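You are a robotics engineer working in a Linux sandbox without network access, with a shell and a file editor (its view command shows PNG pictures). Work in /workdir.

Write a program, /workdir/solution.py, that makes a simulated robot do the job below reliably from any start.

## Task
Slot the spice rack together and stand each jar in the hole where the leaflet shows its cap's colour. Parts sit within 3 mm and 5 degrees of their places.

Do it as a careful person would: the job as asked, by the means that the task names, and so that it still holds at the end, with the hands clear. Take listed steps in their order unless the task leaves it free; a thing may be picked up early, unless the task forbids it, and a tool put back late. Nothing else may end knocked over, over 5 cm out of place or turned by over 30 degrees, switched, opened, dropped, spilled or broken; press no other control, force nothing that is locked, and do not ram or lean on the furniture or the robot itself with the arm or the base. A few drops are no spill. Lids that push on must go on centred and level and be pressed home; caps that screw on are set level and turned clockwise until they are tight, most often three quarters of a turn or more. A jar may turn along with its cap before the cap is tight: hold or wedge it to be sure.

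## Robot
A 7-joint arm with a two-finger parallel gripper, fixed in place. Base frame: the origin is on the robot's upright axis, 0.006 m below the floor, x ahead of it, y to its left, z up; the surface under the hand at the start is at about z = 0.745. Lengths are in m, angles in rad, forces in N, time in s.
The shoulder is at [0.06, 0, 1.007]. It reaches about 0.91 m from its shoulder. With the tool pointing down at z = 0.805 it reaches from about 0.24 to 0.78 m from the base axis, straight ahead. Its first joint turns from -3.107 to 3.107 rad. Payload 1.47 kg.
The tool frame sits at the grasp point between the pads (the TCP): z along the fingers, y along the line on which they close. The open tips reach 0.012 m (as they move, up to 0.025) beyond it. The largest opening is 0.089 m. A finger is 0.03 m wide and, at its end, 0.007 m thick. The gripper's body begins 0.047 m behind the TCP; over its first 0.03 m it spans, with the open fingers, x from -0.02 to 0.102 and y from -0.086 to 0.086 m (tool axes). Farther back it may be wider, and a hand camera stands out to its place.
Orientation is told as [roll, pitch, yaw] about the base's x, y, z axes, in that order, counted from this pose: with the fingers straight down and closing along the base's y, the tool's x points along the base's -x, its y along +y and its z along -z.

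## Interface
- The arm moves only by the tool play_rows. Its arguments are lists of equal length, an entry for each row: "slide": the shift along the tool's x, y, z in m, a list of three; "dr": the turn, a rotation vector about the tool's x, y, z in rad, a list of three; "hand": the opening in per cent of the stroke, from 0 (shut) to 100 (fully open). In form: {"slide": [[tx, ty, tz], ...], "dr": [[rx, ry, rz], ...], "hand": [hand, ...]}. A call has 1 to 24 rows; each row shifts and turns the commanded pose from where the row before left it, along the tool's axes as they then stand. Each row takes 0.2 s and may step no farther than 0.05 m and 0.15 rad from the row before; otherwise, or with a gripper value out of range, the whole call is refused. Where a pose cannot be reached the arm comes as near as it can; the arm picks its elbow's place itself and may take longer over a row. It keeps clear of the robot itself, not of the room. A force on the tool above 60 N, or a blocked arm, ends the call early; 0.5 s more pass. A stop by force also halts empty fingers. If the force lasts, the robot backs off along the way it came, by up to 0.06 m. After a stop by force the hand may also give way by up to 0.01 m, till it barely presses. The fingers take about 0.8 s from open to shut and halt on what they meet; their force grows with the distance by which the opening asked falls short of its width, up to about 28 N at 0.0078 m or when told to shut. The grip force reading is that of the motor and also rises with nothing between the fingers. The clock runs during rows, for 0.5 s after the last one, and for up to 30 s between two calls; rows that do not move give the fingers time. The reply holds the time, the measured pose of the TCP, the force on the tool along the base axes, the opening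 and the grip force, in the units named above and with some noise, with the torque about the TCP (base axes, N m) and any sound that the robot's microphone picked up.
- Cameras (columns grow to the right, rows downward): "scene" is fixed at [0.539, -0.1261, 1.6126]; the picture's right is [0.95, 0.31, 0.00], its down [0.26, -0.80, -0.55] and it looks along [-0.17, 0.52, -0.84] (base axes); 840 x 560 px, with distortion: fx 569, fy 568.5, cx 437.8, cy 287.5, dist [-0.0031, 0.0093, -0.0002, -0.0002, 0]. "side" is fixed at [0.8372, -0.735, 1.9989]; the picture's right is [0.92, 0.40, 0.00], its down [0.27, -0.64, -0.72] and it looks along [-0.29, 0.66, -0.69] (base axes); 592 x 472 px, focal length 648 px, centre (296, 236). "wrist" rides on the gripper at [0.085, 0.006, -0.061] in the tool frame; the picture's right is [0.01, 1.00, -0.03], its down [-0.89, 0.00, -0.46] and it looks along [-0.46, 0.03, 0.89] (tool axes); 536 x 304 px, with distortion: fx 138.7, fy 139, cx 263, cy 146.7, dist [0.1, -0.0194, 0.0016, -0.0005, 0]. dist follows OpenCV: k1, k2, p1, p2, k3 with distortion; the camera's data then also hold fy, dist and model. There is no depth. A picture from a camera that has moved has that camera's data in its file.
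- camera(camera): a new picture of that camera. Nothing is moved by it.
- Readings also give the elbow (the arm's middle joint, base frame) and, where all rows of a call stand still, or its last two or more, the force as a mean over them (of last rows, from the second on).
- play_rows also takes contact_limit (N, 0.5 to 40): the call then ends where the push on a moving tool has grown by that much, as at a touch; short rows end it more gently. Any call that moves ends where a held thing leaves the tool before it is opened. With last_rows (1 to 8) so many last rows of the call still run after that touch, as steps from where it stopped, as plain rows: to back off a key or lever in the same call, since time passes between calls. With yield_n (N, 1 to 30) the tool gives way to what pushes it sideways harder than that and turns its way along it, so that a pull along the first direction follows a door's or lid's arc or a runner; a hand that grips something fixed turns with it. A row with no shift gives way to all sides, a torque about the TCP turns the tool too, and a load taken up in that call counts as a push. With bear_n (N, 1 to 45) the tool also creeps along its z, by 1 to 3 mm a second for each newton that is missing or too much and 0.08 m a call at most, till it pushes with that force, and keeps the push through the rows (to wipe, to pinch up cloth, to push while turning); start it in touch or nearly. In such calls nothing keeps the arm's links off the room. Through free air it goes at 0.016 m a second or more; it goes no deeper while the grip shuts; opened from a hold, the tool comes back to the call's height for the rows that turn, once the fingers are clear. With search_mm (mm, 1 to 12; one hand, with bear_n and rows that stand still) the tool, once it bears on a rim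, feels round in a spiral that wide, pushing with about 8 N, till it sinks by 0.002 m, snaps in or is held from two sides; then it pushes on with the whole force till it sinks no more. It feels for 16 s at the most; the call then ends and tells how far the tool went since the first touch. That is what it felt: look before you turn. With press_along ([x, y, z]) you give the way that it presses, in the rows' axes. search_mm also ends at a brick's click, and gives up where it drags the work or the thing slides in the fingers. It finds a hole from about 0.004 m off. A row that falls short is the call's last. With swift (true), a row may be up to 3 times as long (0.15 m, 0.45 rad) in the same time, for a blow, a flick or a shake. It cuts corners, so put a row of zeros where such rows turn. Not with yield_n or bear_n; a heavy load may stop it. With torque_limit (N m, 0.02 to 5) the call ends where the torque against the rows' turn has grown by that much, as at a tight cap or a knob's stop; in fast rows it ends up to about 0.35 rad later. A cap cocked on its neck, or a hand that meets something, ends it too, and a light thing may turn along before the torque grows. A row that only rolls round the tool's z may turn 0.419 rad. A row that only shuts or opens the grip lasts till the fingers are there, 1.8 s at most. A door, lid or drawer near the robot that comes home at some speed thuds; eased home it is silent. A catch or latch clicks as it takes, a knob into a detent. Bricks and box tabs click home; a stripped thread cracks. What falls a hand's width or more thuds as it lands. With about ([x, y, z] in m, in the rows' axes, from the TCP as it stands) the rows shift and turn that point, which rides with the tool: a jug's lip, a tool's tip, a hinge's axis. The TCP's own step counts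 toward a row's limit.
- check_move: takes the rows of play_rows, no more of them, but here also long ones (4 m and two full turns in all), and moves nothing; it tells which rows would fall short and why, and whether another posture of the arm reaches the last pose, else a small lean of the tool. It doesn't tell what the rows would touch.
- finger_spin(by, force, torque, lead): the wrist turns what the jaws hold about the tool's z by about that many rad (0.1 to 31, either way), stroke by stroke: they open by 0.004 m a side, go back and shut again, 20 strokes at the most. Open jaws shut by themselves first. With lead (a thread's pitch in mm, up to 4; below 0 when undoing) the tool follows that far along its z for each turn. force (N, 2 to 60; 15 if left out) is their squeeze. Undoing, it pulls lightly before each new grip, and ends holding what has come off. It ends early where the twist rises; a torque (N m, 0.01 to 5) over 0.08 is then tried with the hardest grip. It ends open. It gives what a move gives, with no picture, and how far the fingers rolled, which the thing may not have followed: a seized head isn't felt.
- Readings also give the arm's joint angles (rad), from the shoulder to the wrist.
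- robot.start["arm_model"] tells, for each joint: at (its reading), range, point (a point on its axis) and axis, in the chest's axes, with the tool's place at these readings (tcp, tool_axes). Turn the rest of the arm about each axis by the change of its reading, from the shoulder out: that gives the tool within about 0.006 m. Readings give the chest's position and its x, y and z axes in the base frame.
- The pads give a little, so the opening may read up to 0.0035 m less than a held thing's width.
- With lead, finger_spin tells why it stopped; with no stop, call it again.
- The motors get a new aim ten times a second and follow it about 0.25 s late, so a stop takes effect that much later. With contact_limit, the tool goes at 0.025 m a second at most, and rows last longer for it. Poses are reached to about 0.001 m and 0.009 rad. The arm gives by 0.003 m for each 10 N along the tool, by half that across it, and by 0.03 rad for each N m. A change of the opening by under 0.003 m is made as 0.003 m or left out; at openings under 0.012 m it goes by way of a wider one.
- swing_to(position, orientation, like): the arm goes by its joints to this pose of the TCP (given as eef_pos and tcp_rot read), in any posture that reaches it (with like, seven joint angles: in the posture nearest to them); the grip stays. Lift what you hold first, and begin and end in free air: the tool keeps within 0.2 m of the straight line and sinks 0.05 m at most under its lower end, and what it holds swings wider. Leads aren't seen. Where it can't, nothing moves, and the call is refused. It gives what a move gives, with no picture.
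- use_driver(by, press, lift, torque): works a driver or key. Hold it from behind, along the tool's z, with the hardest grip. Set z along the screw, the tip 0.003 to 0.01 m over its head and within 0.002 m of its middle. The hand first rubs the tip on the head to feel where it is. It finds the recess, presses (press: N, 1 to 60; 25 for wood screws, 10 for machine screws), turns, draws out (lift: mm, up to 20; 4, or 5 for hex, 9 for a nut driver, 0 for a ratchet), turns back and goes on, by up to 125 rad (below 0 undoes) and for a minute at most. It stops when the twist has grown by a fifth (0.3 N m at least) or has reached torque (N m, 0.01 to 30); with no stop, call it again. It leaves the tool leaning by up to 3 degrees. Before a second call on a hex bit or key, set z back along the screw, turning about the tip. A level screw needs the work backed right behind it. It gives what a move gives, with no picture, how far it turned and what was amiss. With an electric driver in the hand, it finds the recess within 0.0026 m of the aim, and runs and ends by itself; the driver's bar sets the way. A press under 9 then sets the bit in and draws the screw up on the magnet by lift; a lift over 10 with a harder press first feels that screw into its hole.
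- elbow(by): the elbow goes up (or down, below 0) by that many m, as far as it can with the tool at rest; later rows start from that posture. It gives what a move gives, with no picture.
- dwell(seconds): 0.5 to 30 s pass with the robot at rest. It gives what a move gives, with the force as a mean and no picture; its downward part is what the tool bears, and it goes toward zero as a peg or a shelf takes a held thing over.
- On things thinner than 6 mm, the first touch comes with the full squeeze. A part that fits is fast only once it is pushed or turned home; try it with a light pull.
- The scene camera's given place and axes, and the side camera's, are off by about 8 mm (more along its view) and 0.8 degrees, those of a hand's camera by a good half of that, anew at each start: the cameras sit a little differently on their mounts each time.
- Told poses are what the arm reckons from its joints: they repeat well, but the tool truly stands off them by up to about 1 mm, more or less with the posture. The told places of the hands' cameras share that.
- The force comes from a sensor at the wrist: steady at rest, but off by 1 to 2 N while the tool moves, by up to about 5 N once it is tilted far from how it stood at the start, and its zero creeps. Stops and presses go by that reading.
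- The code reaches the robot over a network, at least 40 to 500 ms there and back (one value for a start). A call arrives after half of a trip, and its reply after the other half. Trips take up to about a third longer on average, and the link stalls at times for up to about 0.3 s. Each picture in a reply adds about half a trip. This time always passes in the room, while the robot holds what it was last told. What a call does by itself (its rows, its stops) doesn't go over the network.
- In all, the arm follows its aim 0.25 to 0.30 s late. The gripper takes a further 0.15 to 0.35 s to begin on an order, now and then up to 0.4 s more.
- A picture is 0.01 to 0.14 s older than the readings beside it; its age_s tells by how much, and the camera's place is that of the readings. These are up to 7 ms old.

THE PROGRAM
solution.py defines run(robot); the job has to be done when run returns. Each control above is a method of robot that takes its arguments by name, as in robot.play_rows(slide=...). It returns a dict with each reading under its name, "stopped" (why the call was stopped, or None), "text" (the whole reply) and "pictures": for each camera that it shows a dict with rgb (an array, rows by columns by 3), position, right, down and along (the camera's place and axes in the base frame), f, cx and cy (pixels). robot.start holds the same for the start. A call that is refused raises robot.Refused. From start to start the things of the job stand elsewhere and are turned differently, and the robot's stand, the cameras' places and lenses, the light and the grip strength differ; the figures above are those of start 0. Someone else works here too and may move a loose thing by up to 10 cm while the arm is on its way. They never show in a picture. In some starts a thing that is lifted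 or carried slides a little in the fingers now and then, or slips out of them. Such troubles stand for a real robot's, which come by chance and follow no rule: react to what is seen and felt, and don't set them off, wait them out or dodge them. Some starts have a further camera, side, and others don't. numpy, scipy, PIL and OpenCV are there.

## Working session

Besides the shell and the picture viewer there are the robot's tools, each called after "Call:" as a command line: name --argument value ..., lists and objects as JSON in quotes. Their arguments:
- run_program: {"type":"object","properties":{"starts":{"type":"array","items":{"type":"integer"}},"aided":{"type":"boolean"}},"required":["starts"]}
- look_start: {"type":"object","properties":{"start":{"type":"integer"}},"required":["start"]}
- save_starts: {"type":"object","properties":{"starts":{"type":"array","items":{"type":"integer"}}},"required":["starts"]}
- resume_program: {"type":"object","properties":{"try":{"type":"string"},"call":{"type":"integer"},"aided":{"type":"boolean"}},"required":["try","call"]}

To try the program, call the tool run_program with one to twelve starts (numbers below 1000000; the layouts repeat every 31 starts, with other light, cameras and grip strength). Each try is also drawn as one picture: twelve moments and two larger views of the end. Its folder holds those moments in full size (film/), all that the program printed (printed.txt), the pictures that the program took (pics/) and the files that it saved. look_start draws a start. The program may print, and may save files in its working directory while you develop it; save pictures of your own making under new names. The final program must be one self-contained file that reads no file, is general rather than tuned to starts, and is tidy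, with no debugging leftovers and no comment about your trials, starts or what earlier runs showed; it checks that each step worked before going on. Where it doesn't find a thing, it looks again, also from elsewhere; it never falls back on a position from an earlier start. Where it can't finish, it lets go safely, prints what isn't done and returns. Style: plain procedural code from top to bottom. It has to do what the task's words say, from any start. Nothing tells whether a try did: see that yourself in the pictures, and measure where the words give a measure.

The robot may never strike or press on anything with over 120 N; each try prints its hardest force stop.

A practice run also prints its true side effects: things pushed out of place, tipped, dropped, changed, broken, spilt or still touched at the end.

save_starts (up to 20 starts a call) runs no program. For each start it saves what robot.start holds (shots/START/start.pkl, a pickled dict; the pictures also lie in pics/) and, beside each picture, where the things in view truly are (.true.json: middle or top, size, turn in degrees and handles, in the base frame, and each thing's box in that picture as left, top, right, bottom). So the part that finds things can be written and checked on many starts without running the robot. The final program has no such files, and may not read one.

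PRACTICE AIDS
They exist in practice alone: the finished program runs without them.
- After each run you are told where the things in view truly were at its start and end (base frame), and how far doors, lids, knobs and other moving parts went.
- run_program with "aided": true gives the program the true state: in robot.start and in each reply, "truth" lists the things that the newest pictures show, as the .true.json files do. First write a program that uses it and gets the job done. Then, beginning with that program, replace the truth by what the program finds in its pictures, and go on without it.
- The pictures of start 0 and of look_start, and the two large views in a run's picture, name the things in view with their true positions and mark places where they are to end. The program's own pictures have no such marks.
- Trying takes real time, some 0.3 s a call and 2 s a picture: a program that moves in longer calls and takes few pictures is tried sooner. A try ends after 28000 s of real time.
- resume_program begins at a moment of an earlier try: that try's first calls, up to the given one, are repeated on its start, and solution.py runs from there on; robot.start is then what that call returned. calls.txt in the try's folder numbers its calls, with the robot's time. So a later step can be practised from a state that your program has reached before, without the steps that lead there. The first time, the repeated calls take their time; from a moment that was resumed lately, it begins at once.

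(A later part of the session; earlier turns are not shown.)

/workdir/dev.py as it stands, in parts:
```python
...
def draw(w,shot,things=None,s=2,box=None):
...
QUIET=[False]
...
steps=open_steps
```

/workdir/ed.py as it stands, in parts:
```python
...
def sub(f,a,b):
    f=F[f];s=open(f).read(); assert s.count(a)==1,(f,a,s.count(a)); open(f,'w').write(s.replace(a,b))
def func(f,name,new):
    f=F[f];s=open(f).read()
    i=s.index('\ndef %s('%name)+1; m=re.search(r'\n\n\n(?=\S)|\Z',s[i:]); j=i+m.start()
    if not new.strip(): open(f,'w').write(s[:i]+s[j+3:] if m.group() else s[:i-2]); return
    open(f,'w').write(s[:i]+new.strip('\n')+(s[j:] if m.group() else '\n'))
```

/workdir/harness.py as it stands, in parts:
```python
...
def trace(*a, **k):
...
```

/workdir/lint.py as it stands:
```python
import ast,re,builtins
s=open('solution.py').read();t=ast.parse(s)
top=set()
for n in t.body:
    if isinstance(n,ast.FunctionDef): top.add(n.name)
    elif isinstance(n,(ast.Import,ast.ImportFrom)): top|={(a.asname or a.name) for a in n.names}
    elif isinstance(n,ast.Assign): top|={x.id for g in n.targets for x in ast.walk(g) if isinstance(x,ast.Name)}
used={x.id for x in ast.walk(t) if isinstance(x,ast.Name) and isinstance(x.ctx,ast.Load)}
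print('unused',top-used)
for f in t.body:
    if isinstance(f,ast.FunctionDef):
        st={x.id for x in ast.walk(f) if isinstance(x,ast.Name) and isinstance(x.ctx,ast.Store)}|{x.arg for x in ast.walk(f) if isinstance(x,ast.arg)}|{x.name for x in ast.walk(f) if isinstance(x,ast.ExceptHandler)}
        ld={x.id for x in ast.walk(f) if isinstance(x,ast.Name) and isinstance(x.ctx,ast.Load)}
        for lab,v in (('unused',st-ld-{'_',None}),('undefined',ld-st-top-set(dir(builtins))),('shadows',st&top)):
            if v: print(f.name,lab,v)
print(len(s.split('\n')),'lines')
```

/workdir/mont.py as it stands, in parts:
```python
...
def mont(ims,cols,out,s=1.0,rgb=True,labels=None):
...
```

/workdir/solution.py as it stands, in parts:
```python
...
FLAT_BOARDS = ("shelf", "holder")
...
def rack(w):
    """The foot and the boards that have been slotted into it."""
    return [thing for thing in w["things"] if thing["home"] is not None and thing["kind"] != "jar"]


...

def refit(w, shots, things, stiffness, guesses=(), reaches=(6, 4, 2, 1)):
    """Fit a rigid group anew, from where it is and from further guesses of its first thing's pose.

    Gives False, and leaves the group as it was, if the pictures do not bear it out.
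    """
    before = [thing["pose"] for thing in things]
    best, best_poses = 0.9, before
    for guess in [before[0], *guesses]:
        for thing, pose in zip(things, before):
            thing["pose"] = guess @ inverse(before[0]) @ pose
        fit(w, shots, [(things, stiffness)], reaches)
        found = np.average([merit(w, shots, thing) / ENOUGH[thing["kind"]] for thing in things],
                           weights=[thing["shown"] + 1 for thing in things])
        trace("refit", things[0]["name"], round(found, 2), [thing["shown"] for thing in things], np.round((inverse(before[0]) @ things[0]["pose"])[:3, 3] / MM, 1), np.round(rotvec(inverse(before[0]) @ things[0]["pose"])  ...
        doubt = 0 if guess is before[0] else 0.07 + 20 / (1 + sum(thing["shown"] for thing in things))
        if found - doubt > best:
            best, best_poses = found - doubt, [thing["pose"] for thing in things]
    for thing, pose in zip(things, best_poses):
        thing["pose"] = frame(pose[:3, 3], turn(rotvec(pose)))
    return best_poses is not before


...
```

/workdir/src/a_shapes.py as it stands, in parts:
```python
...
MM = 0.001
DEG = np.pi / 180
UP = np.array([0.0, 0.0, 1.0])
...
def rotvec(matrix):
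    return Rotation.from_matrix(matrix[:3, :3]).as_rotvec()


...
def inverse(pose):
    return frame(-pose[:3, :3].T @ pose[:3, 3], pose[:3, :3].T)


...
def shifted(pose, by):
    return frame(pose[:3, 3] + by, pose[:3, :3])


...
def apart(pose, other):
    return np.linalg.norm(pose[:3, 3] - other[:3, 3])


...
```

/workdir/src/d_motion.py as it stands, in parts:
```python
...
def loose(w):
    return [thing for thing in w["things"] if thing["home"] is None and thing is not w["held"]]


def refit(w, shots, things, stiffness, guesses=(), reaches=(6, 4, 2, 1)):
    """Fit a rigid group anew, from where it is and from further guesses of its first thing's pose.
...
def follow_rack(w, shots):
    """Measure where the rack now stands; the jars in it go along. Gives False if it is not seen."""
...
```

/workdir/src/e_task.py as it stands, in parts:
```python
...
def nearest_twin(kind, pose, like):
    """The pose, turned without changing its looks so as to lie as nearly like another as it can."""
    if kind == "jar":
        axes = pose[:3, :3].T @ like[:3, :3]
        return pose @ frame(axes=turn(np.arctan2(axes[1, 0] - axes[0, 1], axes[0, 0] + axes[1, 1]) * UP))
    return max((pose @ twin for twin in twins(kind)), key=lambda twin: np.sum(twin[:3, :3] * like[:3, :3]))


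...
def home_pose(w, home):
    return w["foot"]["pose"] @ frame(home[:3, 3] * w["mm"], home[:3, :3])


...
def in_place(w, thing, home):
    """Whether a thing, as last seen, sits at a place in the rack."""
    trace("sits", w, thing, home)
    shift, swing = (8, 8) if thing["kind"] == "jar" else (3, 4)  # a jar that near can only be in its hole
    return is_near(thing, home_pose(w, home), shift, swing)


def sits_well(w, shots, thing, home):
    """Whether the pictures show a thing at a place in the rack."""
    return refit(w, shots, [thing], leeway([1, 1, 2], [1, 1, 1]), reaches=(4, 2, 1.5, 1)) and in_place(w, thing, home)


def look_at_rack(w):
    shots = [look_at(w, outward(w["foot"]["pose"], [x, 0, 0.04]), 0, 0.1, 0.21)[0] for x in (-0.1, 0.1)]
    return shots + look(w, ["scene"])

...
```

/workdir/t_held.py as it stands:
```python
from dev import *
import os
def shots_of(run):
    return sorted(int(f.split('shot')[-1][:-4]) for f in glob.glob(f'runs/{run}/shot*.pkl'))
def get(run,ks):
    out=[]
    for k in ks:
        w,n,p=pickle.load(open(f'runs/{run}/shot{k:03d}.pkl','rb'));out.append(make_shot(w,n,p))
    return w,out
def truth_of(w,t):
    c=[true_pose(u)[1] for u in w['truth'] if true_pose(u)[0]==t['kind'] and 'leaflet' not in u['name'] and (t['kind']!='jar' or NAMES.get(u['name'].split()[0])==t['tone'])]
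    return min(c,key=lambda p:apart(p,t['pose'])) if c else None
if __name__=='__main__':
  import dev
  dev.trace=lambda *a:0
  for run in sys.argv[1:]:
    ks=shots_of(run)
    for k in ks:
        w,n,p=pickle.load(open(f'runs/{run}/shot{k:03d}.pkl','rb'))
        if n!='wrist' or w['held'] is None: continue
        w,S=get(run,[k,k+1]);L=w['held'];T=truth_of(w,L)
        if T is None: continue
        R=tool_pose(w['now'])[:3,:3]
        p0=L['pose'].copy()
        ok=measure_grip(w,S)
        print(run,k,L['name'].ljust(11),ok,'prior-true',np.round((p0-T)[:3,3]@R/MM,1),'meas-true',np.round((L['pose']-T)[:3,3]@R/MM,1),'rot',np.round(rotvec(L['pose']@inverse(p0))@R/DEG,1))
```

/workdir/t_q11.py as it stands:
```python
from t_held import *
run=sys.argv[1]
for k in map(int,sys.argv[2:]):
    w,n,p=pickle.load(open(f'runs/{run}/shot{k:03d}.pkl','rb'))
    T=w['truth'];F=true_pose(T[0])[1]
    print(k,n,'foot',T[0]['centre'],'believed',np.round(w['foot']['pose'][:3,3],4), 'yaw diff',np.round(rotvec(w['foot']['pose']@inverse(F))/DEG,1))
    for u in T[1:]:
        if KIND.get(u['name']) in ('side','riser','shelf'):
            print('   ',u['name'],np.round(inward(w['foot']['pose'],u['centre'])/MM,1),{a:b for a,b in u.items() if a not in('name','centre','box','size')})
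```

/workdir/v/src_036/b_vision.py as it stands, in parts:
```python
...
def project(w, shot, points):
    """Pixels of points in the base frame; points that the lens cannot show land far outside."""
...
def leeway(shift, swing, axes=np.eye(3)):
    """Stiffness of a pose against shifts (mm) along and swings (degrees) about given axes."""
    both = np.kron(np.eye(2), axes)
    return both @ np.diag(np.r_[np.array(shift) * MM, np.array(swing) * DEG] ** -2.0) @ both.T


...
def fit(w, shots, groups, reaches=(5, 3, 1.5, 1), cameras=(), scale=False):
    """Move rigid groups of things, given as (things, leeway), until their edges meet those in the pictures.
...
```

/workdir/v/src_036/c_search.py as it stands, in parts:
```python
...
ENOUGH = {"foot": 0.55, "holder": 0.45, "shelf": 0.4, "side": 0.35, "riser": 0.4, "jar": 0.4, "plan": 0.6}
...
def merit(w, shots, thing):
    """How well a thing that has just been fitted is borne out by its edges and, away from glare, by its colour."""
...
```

```bash
cd /workdir && python3 t_q11.py 037_start97 314 340 929 | cut -c1-130; ls runs/037_start97/shot3[01]*; grep "^\[31[49]\]\|^\[929\]\|^\[34[0-9]\]\|^\[35[0-9]\]" runs/037_start97/trace.txt | grep -v jar | sed 's/  */ /g' | cut -c1-110;  python3 show.py 037_start97:311:shelf 037_start97:313:shelf 037_start97:314:shelf 037_start97:317:shelf 037_start97:319:shelf  2>&1 | tail -2 | cut -c1-200
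```

```text
314 scene foot [0.511, 0.036, 0.742] believed [0.509 0.035 0.739] yaw diff [-0.1  0.1 -0.6]
    stepped side [-119.1    0.9   51.8] {'yaw': -81.0, 'tilt': 0, 'foot_top_z': [0.739, 0.843]}
    stepped side [117.7   2.3  51.7] {'yaw': -81.0, 'tilt': 0, 'foot_top_z': [0.739, 0.843]}
    riser board [-0.5 16.8 29.8] {'yaw': -82.0, 'tilt': 0, 'foot_top_z': [0.739, 0.799]}
    step shelf [-0.5 37.  62.8] {'yaw': 99.0, 'tilt': 0, 'foot_top_z': [0.799, 0.805]}
340 wrist foot [0.511, 0.036, 0.742] believed [0.509 0.035 0.739] yaw diff [-0.   0.1 -0.5]
    stepped side [-118.5    1.2   51.9] {'yaw': -81.0, 'tilt': 0, 'foot_top_z': [0.739, 0.843]}
    stepped side [118.2   2.2  51.8] {'yaw': -81.0, 'tilt': 0, 'foot_top_z': [0.739, 0.843]}
    riser board [ 0.1 16.8 29.9] {'yaw': -82.0, 'tilt': 0, 'foot_top_z': [0.739, 0.799]}
    step shelf [ 0.1 37.  62.9] {'yaw': 99.0, 'tilt': 0, 'foot_top_z': [0.799, 0.805]}
929 scene foot [0.511, 0.036, 0.742] believed [0.509 0.035 0.739] yaw diff [-0.   0.1 -0.5]
    stepped side [-118.     1.4   52. ] {'yaw': -81.0, 'tilt': 0, 'foot_top_z': [0.739, 0.843]}
    stepped side [116.8   2.5  51.9] {'yaw': -81.0, 'tilt': 0, 'foot_top_z': [0.739, 0.843]}
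    riser board [-0.3 17.1 30. ] {'yaw': -81.0, 'tilt': 0, 'foot_top_z': [0.739, 0.799]}
    step shelf [-0.3 37.3 63. ] {'yaw': 99.0, 'tilt': 0, 'foot_top_z': [0.799, 0.805]}
runs/037_start97/shot301.pkl
runs/037_start97/shot302.pkl
runs/037_start97/shot305.pkl
runs/037_start97/shot306.pkl
runs/037_start97/shot311.pkl
runs/037_start97/shot313.pkl
runs/037_start97/shot314.pkl
runs/037_start97/shot316.pkl
runs/037_start97/shot319.pkl
[314] refit foot 1.59 [479, 238, 259, 17] [ 0.1 -0.7 -0. ] [-0. 0. 0.1]
[314] refit shelf 1.19 [520] [ 0. 0.2 -1. ] [4.9 0.1 0.3]
[314] sits shelf [ 0.4 1.2 -0.8] [4.6 0.3 0.3]
[319] refit foot 1.65 [831, 378, 400, 15] [-0.3 0.2 -0. ] [-0. 0. -0.]
[319] refit shelf 1.3 [885] [-0.2 0. -0.1] [ 0.5 -0.1 -0.1]
[319] sits shelf [ 0.5 1. -0.9] [5.1 0.2 0.3]
[319] SETBACK the shelf does not sit well
[340] refit foot 1.64 [726, 361, 394, 15] [ 0.2 -0.5 -0.1] [-0. 0. 0.]
[340] refit side 2.0 [381] [ 0.2 -0. -0. ] [ 0.6 0. -0. ]
[340] refit side 1.97 [401] [ 0.3 -0. 0.4] [-0.1 0. -0. ]
[340] sits shelf [-0.1 1.4 -1.9] [5.1 0.2 0.2]
[340] plan shelf direct rank 1 gap 1.3 there 3.6 slack 0.02 take [ 0.08 0.48 0.81 -1.5 0.09 0. ] leave [ 0.08 
[344] refit shelf 1.39 [339] [-0.1 -0.6 0.1] [0. 0. 0.1]
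[348] gripped 0.0524 0.0521 [-0.3, 0.1, 2.9] [0.11, 0.06, 0.1]
[352] refit shelf 1.47 [368] [-1.4 -0.9 1.5] [ 0.1 -0. -0.2]
[352] refit foot 1.9 [293, 108, 135, 131] [ 0.4 -0.1 0. ] [ 0. 0. -0.]
[354] peck False [[0.7, -0.4, 43.4], [0.8, -0.9, 51.8]] [-0.1, -0.1, -0.1] [-0.04, -0.01, 0.0]
[356] refit shelf 1.47 [362] [-0. -0. -0.1] [ 0. -0. 0.]
[358] peck False [[-0.4, -0.2, 43.1], [-0.2, -0.7, 51.5]] [0.2, 0.1, -0.4] [-0.02, 0.03, 0.0]
[929] refit foot 1.72 [465, 249, 257, 17] [-0.1 -0. -0. ] [-0. 0. 0.2]
[929] refit shelf 1.19 [542] [-0.3 1.6 -2.7] [0.3 0.1 0.2]
[929] sits shelf [0.6 1.1 0.5] [ 0.1 -0. 0. ]
[929] refit side 2.14 [248] [ 0.1 -0. -0.2] [ 0.4 -0. -0. ]
[929] refit side 1.85 [257] [0.2 0. 0.5] [ 0.4 -0. -0. ]
[929] STEP 6 holder real 1305 cpu 58 sim 1182 [-0.099, 0.044, -0.049, 2.164, 0.002, 0.833, -0.017]
[929] plan holder direct rank 0 gap 3.9 there 0.8 slack 0.02 take [ 0.84 0.5 0.76 2.38 0. -0. ] leave [ 0.01 0
                      ~~~~^^^^^^^^^^^^^^^^^^^^^^^^^^^^^^^^^^^^
FileNotFoundError: [Errno 2] No such file or directory: 'runs/037_start97/shot317.pkl'
```

```bash
cd /workdir && python3 - <<'E'
from t_held import *
QUIET[0]=True
run='037_start97';w,S=get(run,[311,313,314,316,319]);ims=[]
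t=[t for t in w['things'] if t['kind']=='shelf'][0]
home=[h for n,h,_ in steps(w) if n=='shelf'][0]
t['pose']=home_pose(w,home)
for s in S:
    c=project(w,s,t['pose'][:3,3][None])[0].astype(int)
    x=np.clip(c[0]-110,0,s['image'].shape[1]-220);y=np.clip(c[1]-85,0,s['image'].shape[0]-170)
    ims.append(draw(w,s,[t],3,(x,y,x+220,y+170)))
mont(ims,3,'v/a.png')
E
```

```text
(no output)
```

View /workdir/v/a.png

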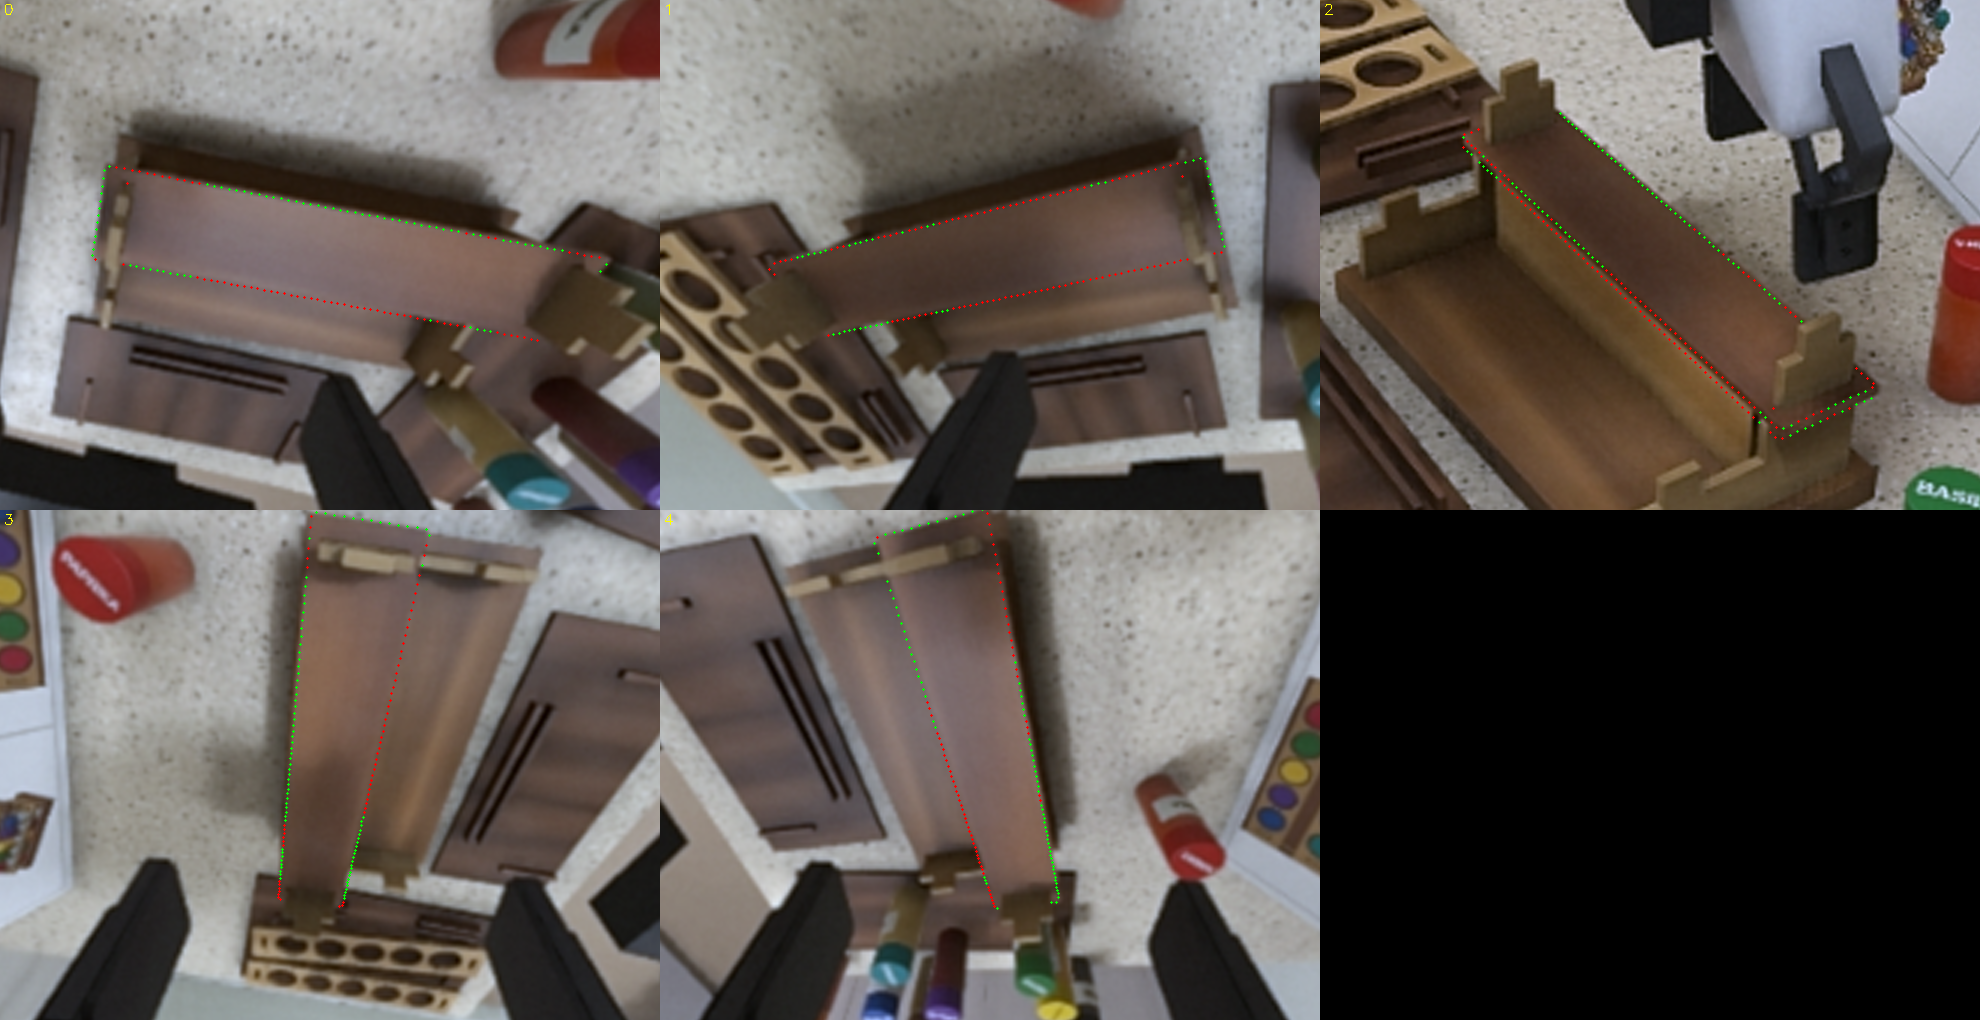

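```bash
cd /workdir && cat > t_sits.py <<'E'
from t_held import *
import re
from multiprocessing import Pool
QUIET[0]=True
def one(d):
    run=d[5:];out=[]
    if not os.path.exists(d+'/trace.txt'): return out
    for k,kind in re.findall(r'\[(\d+)\] sits (shelf|holder|side|riser)',open(d+'/trace.txt').read()):
        k=int(k);ks=[j for j in shots_of(run) if j<=k][-3:]
        if len(ks)<3 or ks[-1]!=k: continue
        w,S=get(run,ks)
        if [s['name'] for s in S]!=['wrist','wrist','scene']: continue
        c=[(apart(t['pose'],home_pose(w,h)),i,j,t,h) for i,t in enumerate(loose(w)) if t['kind']==kind and t['pose'] is not None for j,(n,h,_) in enumerate(steps(w)) if n==kind]
        if not c: continue
        dd,_,_,t,h=min(c)
        if dd>0.01: continue
        follow_rack(w,S);p0=t['pose'];F=w['foot']['pose'][:3,:3];r=[]
        for roll in (1,0.02):
            t['pose']=p0
            refit(w,S,[t],leeway([1,1,2],[roll,1,1],F),reaches=(4,2,1.5,1))
            g=nearest_twin(kind,home_pose(w,h),t['pose'])
            r.append(np.r_[(t['pose']-g)[:3,3]@F/MM,rotvec(t['pose']@inverse(g))@F/DEG,merit(w,S,t)/ENOUGH[kind]])
        out.append((run,k,kind,np.array(r)))
    return out
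if __name__=='__main__':
    R=sum(Pool(2).map(one,[d for d in sorted(glob.glob('runs/0*')) if d[5:8]>='013'],1),[])
    for kind in ('side','riser','shelf','holder'):
        A=np.array([r[3] for r in R if r[2]==kind])
        print(kind,len(A))
        for i in (0,1): print('   shift',np.percentile(np.linalg.norm(A[:,i,:3],axis=1),[50,90,100]),'turn',np.percentile(np.linalg.norm(A[:,i,3:6],axis=1),[50,90,100]),'merit',np.percentile(A[:,i,6],[0,10,50]))
    for r in R:
        if np.linalg.norm(r[3][1,:3])>2.1 or np.linalg.norm(r[3][0,3:6])>2.5 or r[3][1,6]<1.15: print(*r[:3],np.round(r[3][0,3],1),np.round(r[3][1],1))
E
timeout 570 python3 t_sits.py
```

```text
side 141
   shift [0.665 0.97  3.505] turn [0.369 0.645 1.058] merit [1.811 2.036 2.282]
   shift [0.647 0.988 3.642] turn [0.527 0.873 1.541] merit [1.813 2.01  2.273]
riser 52
   shift [0.692 1.059 2.002] turn [0.493 0.754 0.911] merit [1.811 1.871 2.007]
   shift [0.609 0.994 1.845] turn [0.191 0.315 0.662] merit [1.808 1.864 2.004]
shelf 48
   shift [0.89  1.558 3.078] turn [0.626 4.533 4.663] merit [0.962 1.093 1.333]
   shift [0.92  1.765 3.432] turn [0.213 0.433 0.859] merit [0.962 1.076 1.305]
holder 77
   shift [0.813 1.327 1.606] turn [0.321 0.609 0.999] merit [1.672 1.748 1.827]
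   shift [0.815 1.334 1.7  ] turn [0.158 0.267 0.466] merit [1.672 1.745 1.825]
013_start0 79 side -0.1 [-0.1  0.6  3.6 -0.7  0.2  0.3  2.2]
013_start11 146 shelf 0.2 [-0.2  0.5  0.3  0.   0.1  0.2  1.1]
013_start15 138 shelf -0.3 [ 0.6  0.3  0.3 -0.   0.1 -0.1  1. ]
013_start7 82 side -0.6 [ 0.8  0.2  2.3 -0.6  0.2  0.1  2. ]
014_start15 156 shelf -0.4 [-0.2  0.2  0.3  0.1  0.1  0.   1.1]
014_start7 80 side -0.6 [ 0.8  0.2  2.2 -0.5  0.  -0.2  2. ]
018_start34 159 shelf 3.0 [-0.6 -0.7  0.4 -0.1  0.2  0.   1.4]
018_start35 163 shelf -0.1 [ 0.8  0.3  0.4 -0.   0.1 -0.1  1. ]
023_start42 141 shelf -0.4 [ 0.4 -0.1  0.3 -0.3  0.   0.1  1.1]
023_start44 146 shelf 3.1 [-0.3  0.   0.2 -0.1 -0.3  0.2  1.2]
023_start68 150 shelf 3.1 [ 0.1  1.1  0.1 -0.2 -0.  -0.   1.2]
023_start69 139 shelf -0.0 [-1.6  0.8  1.   0.1 -0.1  0.   1. ]
036_start97 1048 shelf 4.3 [ 3.   1.1  0.4 -0.3  0.1  0.   1.1]
036_start97 1092 shelf 4.5 [3.2 1.1 0.1 0.3 0.1 0.  1.1]
036_start97 1136 shelf 4.5 [0.8 1.5 0.  0.3 0.2 0.5 1.2]
036_start97 1181 shelf 4.6 [2.8 1.3 0.1 0.4 0.  0.1 1.1]
037_start97 314 shelf 4.6 [ 0.4  1.4  0.4 -0.2  0.   0.1  1.2]
037_start97 479 shelf 4.6 [ 0.5  1.7  0.5  0.1 -0.  -0.   1.2]
037_start97 541 shelf 4.5 [0.3 1.6 0.2 0.2 0.  0.  1.2]
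037_start97 736 shelf 4.5 [ 0.7  0.6  0.5  0.1 -0.1 -0.1  1.1]
037_start97 788 shelf 4.7 [ 0.5  1.6  0.5  0.6 -0.1  0.   1.1]
```

```bash
cd /workdir && cat > t_sits2.py <<'E'
from t_held import *
import re
from multiprocessing import Pool
QUIET[0]=True
def one(d):
    run=d[5:];out=[]
    if not os.path.exists(d+'/trace.txt'): return out
    for k,kind in re.findall(r'\[(\d+)\] sits (shelf|side|riser)',open(d+'/trace.txt').read()):
        k=int(k);ks=[j for j in shots_of(run) if j<=k][-3:]
        if len(ks)<3 or ks[-1]!=k: continue
        if kind=='side' and run not in('013_start0','013_start7','014_start7'): continue
        w,S=get(run,ks)
        if [s['name'] for s in S]!=['wrist','wrist','scene']: continue
        follow_rack(w,S);F=w['foot']['pose'][:3,:3]
        if kind=='side':
            dd,_,_,t,h=min((apart(t['pose'],home_pose(w,h)),i,j,t,h) for i,t in enumerate(loose(w)) if t['kind']==kind and t['pose'] is not None for j,(n,h,_) in enumerate(steps(w)) if n==kind)
            p0=t['pose'];t['pose']=g=home_pose(w,h);refit(w,S,[t],leeway([1,1,2],[1,1,1],F),reaches=(4,2,1.5,1))
            print(run,k,'side start',np.round((p0-g)[:3,3]/MM,1),'from home',np.round((t['pose']-g)[:3,3]/MM,1),merit(w,S,t)/ENOUGH[kind],[u['foot_top_z'] for u in w['truth'] if 'side' in u['name']]);continue
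        t=[t for t in w['things'] if t['kind']=='shelf'][0];h=steps(w)[3][1]
        for dz in ([0] if kind=='riser' else [0,-8,-25]):
            t['pose']=g=shifted(home_pose(w,h),dz*MM*UP)
            fit(w,S,[([t],leeway([1,1,2],[0.02,1,1],F))],(4,2,1.5,1))
            out.append((kind+str(dz),merit(w,S,t)/ENOUGH['shelf'],apart(t['pose'],g)/MM))
    return out
if __name__=='__main__':
    R=sum(Pool(2).map(one,[d for d in sorted(glob.glob('runs/0*')) if d[5:8]>='013'],1),[])
    for key in sorted(set(r[0] for r in R)):
        A=np.array([r[1:] for r in R if r[0]==key])
        print(key,len(A),'merit',np.percentile(A[:,0],[0,10,50,90,100]),'shift',np.percentile(A[:,1],[0,10,50,90,100]),'pass',[int(np.sum((A[:,0]>d)&(A[:,1]<3))) for d in (0.7,0.8,0.9)])
E
timeout 570 python3 t_sits2.py
```

```text
riser0 52 merit [0.    0.255 0.39  0.486 0.564] shift [0.86  1.379 2.174 3.502 6.172] pass [0, 0, 0]
shelf-25 48 merit [0.    0.    0.286 0.48  0.789] shift [0.581 1.219 2.283 4.251 5.083] pass [1, 0, 0]
shelf-8 48 merit [0.    0.    0.    0.497 0.752] shift [0.463 0.716 1.375 2.767 5.025] pass [1, 0, 0]
shelf0 48 merit [0.    0.    0.    0.342 0.773] shift [0.309 0.92  1.363 2.911 3.918] pass [1, 0, 0]
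```

```bash
cd /workdir && sed -i "s/h=steps(w)\[3\]\[1\]/h=[h for n,h,_ in steps(w) if n=='shelf'][0]/; s/print(run,k,'side start',\(.*\));continue/print(run,k,'side start',\1,flush=True);continue/" t_sits2.py && sed -i "s|out.append((kind+str(dz),merit(w,S,t)/ENOUGH\['shelf'\],apart(t\['pose'\],g)/MM))|m=merit(w,S,t)/ENOUGH['shelf'];keep=dict(t);t['kind']='holder';fit(w,S,[([t],RESTING)],(2,1));q=t['support']/(keep['support']+1e-9);t.update(keep);out.append((kind+str(dz),m,apart(t['pose'],g)/MM,q))|; s/,'pass',/,'holes',np.percentile(A[:,2],[50,100]),'pass',/" t_sits2.py && timeout 570 python3 t_sits2.py
```

```text
013_start0 54 side start [1.3 0.3 2. ] from home [ 0.5  0.2 -0.1] 2.4746701840691108 [[0.753, 0.852], [0.751, 0.85]]
013_start0 79 side start [0.7 1.7 2.7] from home [ 0.2  0.5 -0.1] 2.46802488210399 [[0.751, 0.85], [0.751, 0.85]]
013_start7 55 side start [-0.7  0.5  1.6] from home [-0.6  0.6  0.1] 1.8666297307016682 [[0.751, 0.854], [0.749, 0.852]]
013_start7 82 side start [0.6 0.5 1.6] from home [ 0.6  0.5 -0.8] 1.887851122319087 [[0.749, 0.852], [0.749, 0.852]]
014_start7 55 side start [-0.5  0.1  1.7] from home [-0.1  0.6  0. ] 1.9125861243973705 [[0.751, 0.854], [0.749, 0.852]]
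014_start7 80 side start [ 0.8 -0.2  1.5] from home [0.7 0.2 0.1] 1.8847885840191752 [[0.749, 0.852], [0.749, 0.852]]
riser0 52 merit [0.    0.    0.    0.29  0.553] shift [1.098 1.648 2.939 4.262 6.588] holes [0.904 1.933] pass [0, 0, 0]
shelf-25 48 merit [0.    0.243 0.724 1.194 1.799] shift [0.671 1.238 3.75  4.798 5.7  ] holes [0.456 1.118] pass [8, 6, 6]
shelf-8 48 merit [0.79  0.879 1.263 1.532 1.662] shift [4.043 4.334 6.738 8.151 8.544] holes [0.426 0.517] pass [0, 0, 0]
shelf0 48 merit [0.928 1.071 1.3   1.518 1.682] shift [0.24  0.409 0.886 1.757 3.362] holes [0.417 0.507] pass [45, 45, 45]
```

```bash
cd /workdir && cat > /tmp/e.py <<'E'
import sys; sys.path.insert(0,'/workdir')
from ed import *
sub('d','def refit(w, shots, things, stiffness, guesses=(), reaches=(6, 4, 2, 1)):','def refit(w, shots, things, stiffness, guesses=(), reaches=(6, 4, 2, 1), demand=0.9):')
sub('d','best, best_poses = 0.9, before','best, best_poses = demand, before')
func('e','sits_well','''def sits_well(w, shots, thing, home):
    """Whether the pictures show a thing at a place in the rack."""
    roll = 0.02 if thing["kind"] in FLAT_BOARDS else 1  # a flat board's roll is set by the shoulders under it
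    demand = 0.7 if thing["kind"] == "shelf" else 0.9  # the shelf stands out little against the foot
    stiffness = leeway([1, 1, 2], [roll, 1, 1], w["foot"]["pose"][:3, :3])
    seated = nearest_twin(thing["kind"], home_pose(w, home), thing["pose"])
    return refit(w, shots, [thing], stiffness, [seated], (4, 2, 1.5, 1), demand) and in_place(w, thing, home)
''')
E
python3 /tmp/e.py && sed -n '/^def sits_well/,/^def look_at_rack/p' src/e_task.py | tail -5 && ./build.sh final && python3 lint.py && awk 'length>120' solution.py; ./build.sh dev
```

```text
    seated = nearest_twin(thing["kind"], home_pose(w, home), thing["pose"])
    return refit(w, shots, [thing], stiffness, [seated], (4, 2, 1.5, 1), demand) and in_place(w, thing, home)


def look_at_rack(w):
unused {'run'}
1841 lines
```

Call:
run_program --starts '[97,108,112,113,104,101]' --aided true

```text
start 97: the program ran to its end; ended at 743 s after 400 calls; force stops 0; side effects: none; picture: runs/038_start97/film.png
truly, at the start (base frame, m): spice rack foot middle [0.51, 0.034, 0.742], turned -81.0 degrees; stepped side middle [0.359, 0.236, 0.793], turned 94.0 degrees; jar holder middle [0.423, 0.377, 0.752], turned -175.0 degrees; stepped side middle [0.504, 0.245, 0.793], turned 94.0 degrees; jar holder middle [0.428, 0.299, 0.752], turned -169.0 degrees; riser board middle [0.414, 0.049, 0.771], turned 98.0 degrees; step shelf middle [0.334, 0.044, 0.752], turned -88.0 degrees; garlic jar middle [0.344, -0.167, 0.782], turned -74.0 degrees; chilli jar middle [0.323, -0.278, 0.774], turned -141.0 degrees; cumin jar middle [0.447, -0.291, 0.774], turned 6.0 degrees; pepper jar middle [0.624, -0.29, 0.774], turned 119.0 degrees; ginger jar middle [0.444, -0.154, 0.782], turned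 -85.0 degrees; paprika jar middle [0.678, -0.03, 0.774], turned 144.0 degrees; basil jar middle [0.569, -0.171, 0.782], turned -45.0 degrees; turmeric jar middle [0.589, -0.216, 0.782], turned -108.0 degrees; sumac jar middle [0.481, -0.225, 0.782], turned -21.0 degrees
truly, at the end (base frame, m): spice rack foot middle [0.511, 0.035, 0.742], turned -81.0 degrees; stepped side middle [0.492, 0.152, 0.791], turned -81.0 degrees; jar holder middle [0.477, 0.03, 0.781], turned -81.0 degrees; stepped side middle [0.529, -0.081, 0.791], turned -81.0 degrees; jar holder middle [0.545, 0.041, 0.831], turned 99.0 degrees; riser board middle [0.526, 0.038, 0.769], turned -81.0 degrees; step shelf middle [0.545, 0.041, 0.802], turned 99.0 degrees; garlic jar middle [0.531, 0.127, 0.846], turned 31.0 degrees; chilli jar middle [0.538, 0.083, 0.846], turned 176.0 degrees; cumin jar middle [0.546, 0.04, 0.846], turned -16.0 degrees; pepper jar middle [0.553, -0.002, 0.846], turned 66.0 degrees; ginger jar middle [0.56, -0.046, 0.846], turned -148.0 degrees; paprika jar middle [0.464, 0.117, 0.792], turned -177.0 degrees; basil jar middle [0.471, 0.072, 0.792], turned 75.0 degrees; turmeric jar middle [0.478, 0.031, 0.792], turned -22.0 degrees; sumac jar middle [0.484, -0.013, 0.792], turned 75.0 degrees
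The rack is built and each jar stands in its hole.

start 108: the program ran to its end; ended at 840 s after 423 calls; force stops 0; side effects: none; picture: runs/038_start108/film.png
truly, at the start (base frame, m): spice rack foot middle [0.497, 0.167, 0.749], turned -86.0 degrees; stepped side middle [0.317, 0.335, 0.806], turned 94.0 degrees; jar holder middle [0.282, 0.146, 0.76], turned 105.0 degrees; stepped side middle [0.478, 0.345, 0.806], turned 94.0 degrees; jar holder middle [0.396, 0.406, 0.76], turned -176.0 degrees; riser board middle [0.371, 0.134, 0.782], turned 99.0 degrees; step shelf middle [0.389, 0.49, 0.76], turned 6.0 degrees; sumac jar middle [0.639, 0.124, 0.786], turned 57.0 degrees; chilli jar middle [0.594, -0.093, 0.793], turned -75.0 degrees; cumin jar middle [0.755, -0.083, 0.786], turned 55.0 degrees; garlic jar middle [0.462, -0.049, 0.793], turned -2.0 degrees; ginger jar middle [0.408, -0.103, 0.793], turned -107.0 degrees; paprika jar middle [0.382, -0.029, 0.793], turned -109.0 degrees; salt jar middle [0.461, -0.103, 0.793], turned 14.0 degrees; pepper jar middle [0.521, -0.159, 0.786], turned 92.0 degrees; basil jar middle [0.319, -0.192, 0.786], turned -59.0 degrees
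truly, at the end (base frame, m): spice rack foot middle [0.499, 0.17, 0.749], turned -86.0 degrees; stepped side middle [0.508, 0.039, 0.804], turned -86.0 degrees; jar holder middle [0.537, 0.173, 0.849], turned 94.0 degrees; stepped side middle [0.49, 0.301, 0.804], turned -86.0 degrees; jar holder middle [0.461, 0.168, 0.793], turned -86.0 degrees; riser board middle [0.516, 0.172, 0.779], turned 94.0 degrees; step shelf middle [0.538, 0.173, 0.816], turned 94.0 degrees; sumac jar middle [0.531, 0.269, 0.865], turned 73.0 degrees; chilli jar middle [0.534, 0.222, 0.865], turned 14.0 degrees; cumin jar middle [0.538, 0.173, 0.865], turned 133.0 degrees; garlic jar middle [0.541, 0.124, 0.865], turned 155.0 degrees; ginger jar middle [0.544, 0.077, 0.865], turned -10.0 degrees; paprika jar middle [0.454, 0.266, 0.805], turned 26.0 degrees; salt jar middle [0.458, 0.217, 0.805], turned 95.0 degrees; pepper jar middle [0.461, 0.169, 0.805], turned 176.0 degrees; basil jar middle [0.464, 0.12, 0.805], turned 3.0 degrees
The rack is built and each jar stands in its hole.

start 112: the program ran to its end; ended at 848 s after 454 calls; force stops 0; side effects: none; picture: runs/038_start112/film.png
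truly, at the start (base frame, m): spice rack foot middle [0.557, 0.243, 0.742], turned -91.0 degrees; stepped side middle [0.413, 0.438, 0.796], turned 89.0 degrees; jar holder middle [0.493, 0.586, 0.752], turned -8.0 degrees; stepped side middle [0.568, 0.435, 0.796], turned 89.0 degrees; jar holder middle [0.468, 0.029, 0.752], turned -4.0 degrees; riser board middle [0.476, -0.045, 0.773], turned 4.0 degrees; step shelf middle [0.491, 0.505, 0.752], turned 172.0 degrees; garlic jar middle [0.428, 0.226, 0.784], turned -133.0 degrees; chilli jar middle [0.317, -0.057, 0.777], turned -163.0 degrees; cumin jar middle [0.362, 0.22, 0.784], turned -147.0 degrees; pepper jar middle [0.529, -0.09, 0.777], turned 72.0 degrees; ginger jar middle [0.341, 0.351, 0.784], turned 113.0 degrees; paprika jar middle [0.693, 0.128, 0.777], turned 40.0 degrees; basil jar middle [0.345, 0.131, 0.784], turned 111.0 degrees; turmeric jar middle [0.418, 0.16, 0.784], turned -24.0 degrees; sumac jar middle [0.788, -0.078, 0.777], turned 24.0 degrees
truly, at the end (base frame, m): spice rack foot middle [0.563, 0.244, 0.742], turned -91.0 degrees; stepped side middle [0.561, 0.118, 0.794], turned -91.0 degrees; jar holder middle [0.526, 0.245, 0.784], turned -91.0 degrees; stepped side middle [0.565, 0.37, 0.794], turned -91.0 degrees; jar holder middle [0.6, 0.244, 0.837], turned 89.0 degrees; riser board middle [0.579, 0.244, 0.771], turned 89.0 degrees; step shelf middle [0.601, 0.243, 0.806], turned -91.0 degrees; garlic jar middle [0.601, 0.337, 0.853], turned -141.0 degrees; chilli jar middle [0.601, 0.291, 0.853], turned -73.0 degrees; cumin jar middle [0.6, 0.243, 0.853], turned -98.0 degrees; pepper jar middle [0.599, 0.197, 0.853], turned 160.0 degrees; ginger jar middle [0.599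, 0.151, 0.853], turned -175.0 degrees; paprika jar middle [0.527, 0.338, 0.795], turned -153.0 degrees; basil jar middle [0.527, 0.292, 0.795], turned 148.0 degrees; turmeric jar middle [0.527, 0.245, 0.795], turned 18.0 degrees; sumac jar middle [0.526, 0.198, 0.795], turned 86.0 degrees
The rack is built and each jar stands in its hole.

start 113: the program ran to its end; ended at 923 s after 443 calls; force stops 0; side effects: none; picture: runs/038_start113/film.png
truly, at the start (base frame, m): spice rack foot middle [0.433, 0.479, 0.751], turned -50.0 degrees; stepped side middle [0.208, 0.537, 0.804], turned 129.0 degrees; jar holder middle [0.268, 0.355, 0.761], turned 133.0 degrees; stepped side middle [0.326, 0.631, 0.804], turned 129.0 degrees; jar holder middle [0.231, 0.636, 0.761], turned 38.0 degrees; riser board middle [0.316, 0.407, 0.781], turned 142.0 degrees; step shelf middle [0.174, 0.7, 0.761], turned 31.0 degrees; basil jar middle [0.437, 0.213, 0.793], turned -94.0 degrees; chilli jar middle [0.557, 0.241, 0.793], turned -99.0 degrees; cumin jar middle [0.503, 0.187, 0.793], turned -63.0 degrees; sumac jar middle [0.709, 0.33, 0.785], turned 122.0 degrees; ginger jar middle [0.628, 0.325, 0.793], turned -55.0 degrees; paprika jar middle [0.762, 0.396, 0.785], turned -43.0 degrees; garlic jar middle [0.522, 0.29, 0.793], turned 5.0 degrees; salt jar middle [0.45, 0.152, 0.793], turned 100.0 degrees; turmeric jar middle [0.609, 0.257, 0.793], turned 87.0 degrees
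truly, at the end (base frame, m): spice rack foot middle [0.433, 0.48, 0.751], turned -49.0 degrees; stepped side middle [0.514, 0.387, 0.802], turned -49.0 degrees; jar holder middle [0.462, 0.504, 0.844], turned 131.0 degrees; stepped side middle [0.354, 0.573, 0.802], turned -49.0 degrees; jar holder middle [0.406, 0.457, 0.792], turned 131.0 degrees; riser board middle [0.445, 0.491, 0.779], turned 131.0 degrees; step shelf middle [0.461, 0.504, 0.814], turned -49.0 degrees; basil jar middle [0.403, 0.572, 0.859], turned -17.0 degrees; chilli jar middle [0.432, 0.539, 0.859], turned 51.0 degrees; cumin jar middle [0.461, 0.505, 0.859], turned 40.0 degrees; sumac jar middle [0.491, 0.47, 0.859], turned -136.0 degrees; ginger jar middle [0.521, 0.435, 0.859], turned 37.0 degrees; paprika jar middle [0.348, 0.526, 0.803], turned -52.0 degrees; garlic jar middle [0.377, 0.493, 0.803], turned 72.0 degrees; salt jar middle [0.407, 0.457, 0.803], turned -178.0 degrees; turmeric jar middle [0.436, 0.424, 0.803], turned 170.0 degrees
Setback: the side has slipped out of the fingers.
The rack is built and each jar stands in its hole.

start 104: the program ran to its end; ended at 839 s after 442 calls; force stops 0; side effects: none; picture: runs/038_start104/film.png
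truly, at the start (base frame, m): spice rack foot middle [0.348, 0.422, 0.744], turned -43.0 degrees; stepped side middle [0.116, 0.43, 0.797], turned 137.0 degrees; jar holder middle [0.242, 0.248, 0.754], turned 148.0 degrees; stepped side middle [0.218, 0.54, 0.797], turned 137.0 degrees; jar holder middle [0.122, 0.527, 0.754], turned 43.0 degrees; riser board middle [0.286, 0.304, 0.774], turned 143.0 degrees; step shelf middle [0.065, 0.581, 0.754], turned -141.0 degrees; basil jar middle [0.519, 0.31, 0.785], turned 18.0 degrees; chilli jar middle [0.481, 0.051, 0.778], turned 139.0 degrees; cumin jar middle [0.398, 0.55, 0.778], turned 31.0 degrees; salt jar middle [0.409, 0.109, 0.785], turned -139.0 degrees; ginger jar middle [0.46, 0.151, 0.785], turned 175.0 degrees; paprika jar middle [0.623, 0.236, 0.778], turned 89.0 degrees; turmeric jar middle [0.446, 0.223, 0.785], turned 52.0 degrees; sumac jar middle [0.559, 0.481, 0.778], turned -174.0 degrees; garlic jar middle [0.51, 0.21, 0.785], turned 81.0 degrees
truly, at the end (base frame, m): spice rack foot middle [0.348, 0.424, 0.744], turned -43.0 degrees; stepped side middle [0.437, 0.34, 0.795], turned -43.0 degrees; jar holder middle [0.374, 0.45, 0.836], turned -43.0 degrees; stepped side middle [0.26, 0.507, 0.795], turned -43.0 degrees; jar holder middle [0.324, 0.398, 0.784], turned 137.0 degrees; riser board middle [0.359, 0.435, 0.772], turned -43.0 degrees; step shelf middle [0.373, 0.45, 0.806], turned 137.0 degrees; basil jar middle [0.307, 0.511, 0.852], turned 95.0 degrees; chilli jar middle [0.341, 0.481, 0.851], turned -94.0 degrees; cumin jar middle [0.374, 0.449, 0.851], turned 114.0 degrees; salt jar middle [0.406, 0.419, 0.851], turned 169.0 degrees; ginger jar middle [0.439, 0.387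, 0.851], turned 113.0 degrees; paprika jar middle [0.258, 0.46, 0.796], turned -107.0 degrees; turmeric jar middle [0.291, 0.428, 0.796], turned 130.0 degrees; sumac jar middle [0.325, 0.398, 0.796], turned 131.0 degrees; garlic jar middle [0.357, 0.367, 0.796], turned -131.0 degrees
The rack is built and each jar stands in its hole.

start 101: the program ran to its end; ended at 903 s after 425 calls; force stops 0; side effects: none; picture: runs/038_start101/film.png
truly, at the start (base frame, m): spice rack foot middle [0.392, 0.448, 0.745], turned -56.0 degrees; stepped side middle [0.145, 0.489, 0.8], turned 129.0 degrees; jar holder middle [0.112, 0.655, 0.755], turned -135.0 degrees; stepped side middle [0.266, 0.587, 0.8], turned 129.0 degrees; jar holder middle [0.169, 0.591, 0.755], turned -134.0 degrees; riser board middle [0.307, 0.367, 0.776], turned 127.0 degrees; step shelf middle [0.246, 0.322, 0.755], turned 128.0 degrees; basil jar middle [0.397, 0.08, 0.787], turned 69.0 degrees; chilli jar middle [0.441, 0.243, 0.787], turned 15.0 degrees; cumin jar middle [0.635, 0.347, 0.78], turned 89.0 degrees; sumac jar middle [0.454, 0.127, 0.787], turned -162.0 degrees; ginger jar middle [0.531, 0.316, 0.787], turned -94.0 degrees; paprika jar middle [0.593, 0.177, 0.78], turned -71.0 degrees; garlic jar middle [0.35, 0.157, 0.787], turned -24.0 degrees; salt jar middle [0.482, 0.287, 0.787], turned 151.0 degrees; turmeric jar middle [0.488, 0.193, 0.787], turned -38.0 degrees
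truly, at the end (base frame, m): spice rack foot middle [0.392, 0.45, 0.745], turned -56.0 degrees; stepped side middle [0.464, 0.345, 0.797], turned -56.0 degrees; jar holder middle [0.362, 0.429, 0.787], turned 125.0 degrees; stepped side middle [0.32, 0.554, 0.797], turned -56.0 degrees; jar holder middle [0.423, 0.471, 0.841], turned -55.0 degrees; riser board middle [0.406, 0.459, 0.774], turned 124.0 degrees; step shelf middle [0.423, 0.47, 0.809], turned 125.0 degrees; basil jar middle [0.371, 0.548, 0.857], turned 112.0 degrees; chilli jar middle [0.396, 0.509, 0.857], turned 49.0 degrees; cumin jar middle [0.422, 0.471, 0.857], turned 179.0 degrees; sumac jar middle [0.449, 0.432, 0.857], turned -56.0 degrees; ginger jar middle [0.476, 0.395, 0.857], turned 29.0 degrees; paprika jar middle [0.309, 0.506, 0.799], turned 131.0 degrees; garlic jar middle [0.336, 0.468, 0.799], turned 73.0 degrees; salt jar middle [0.363, 0.429, 0.799], turned -152.0 degrees; turmeric jar middle [0.389, 0.39, 0.799], turned 38.0 degrees
The rack is built and each jar stands in its hole.
```

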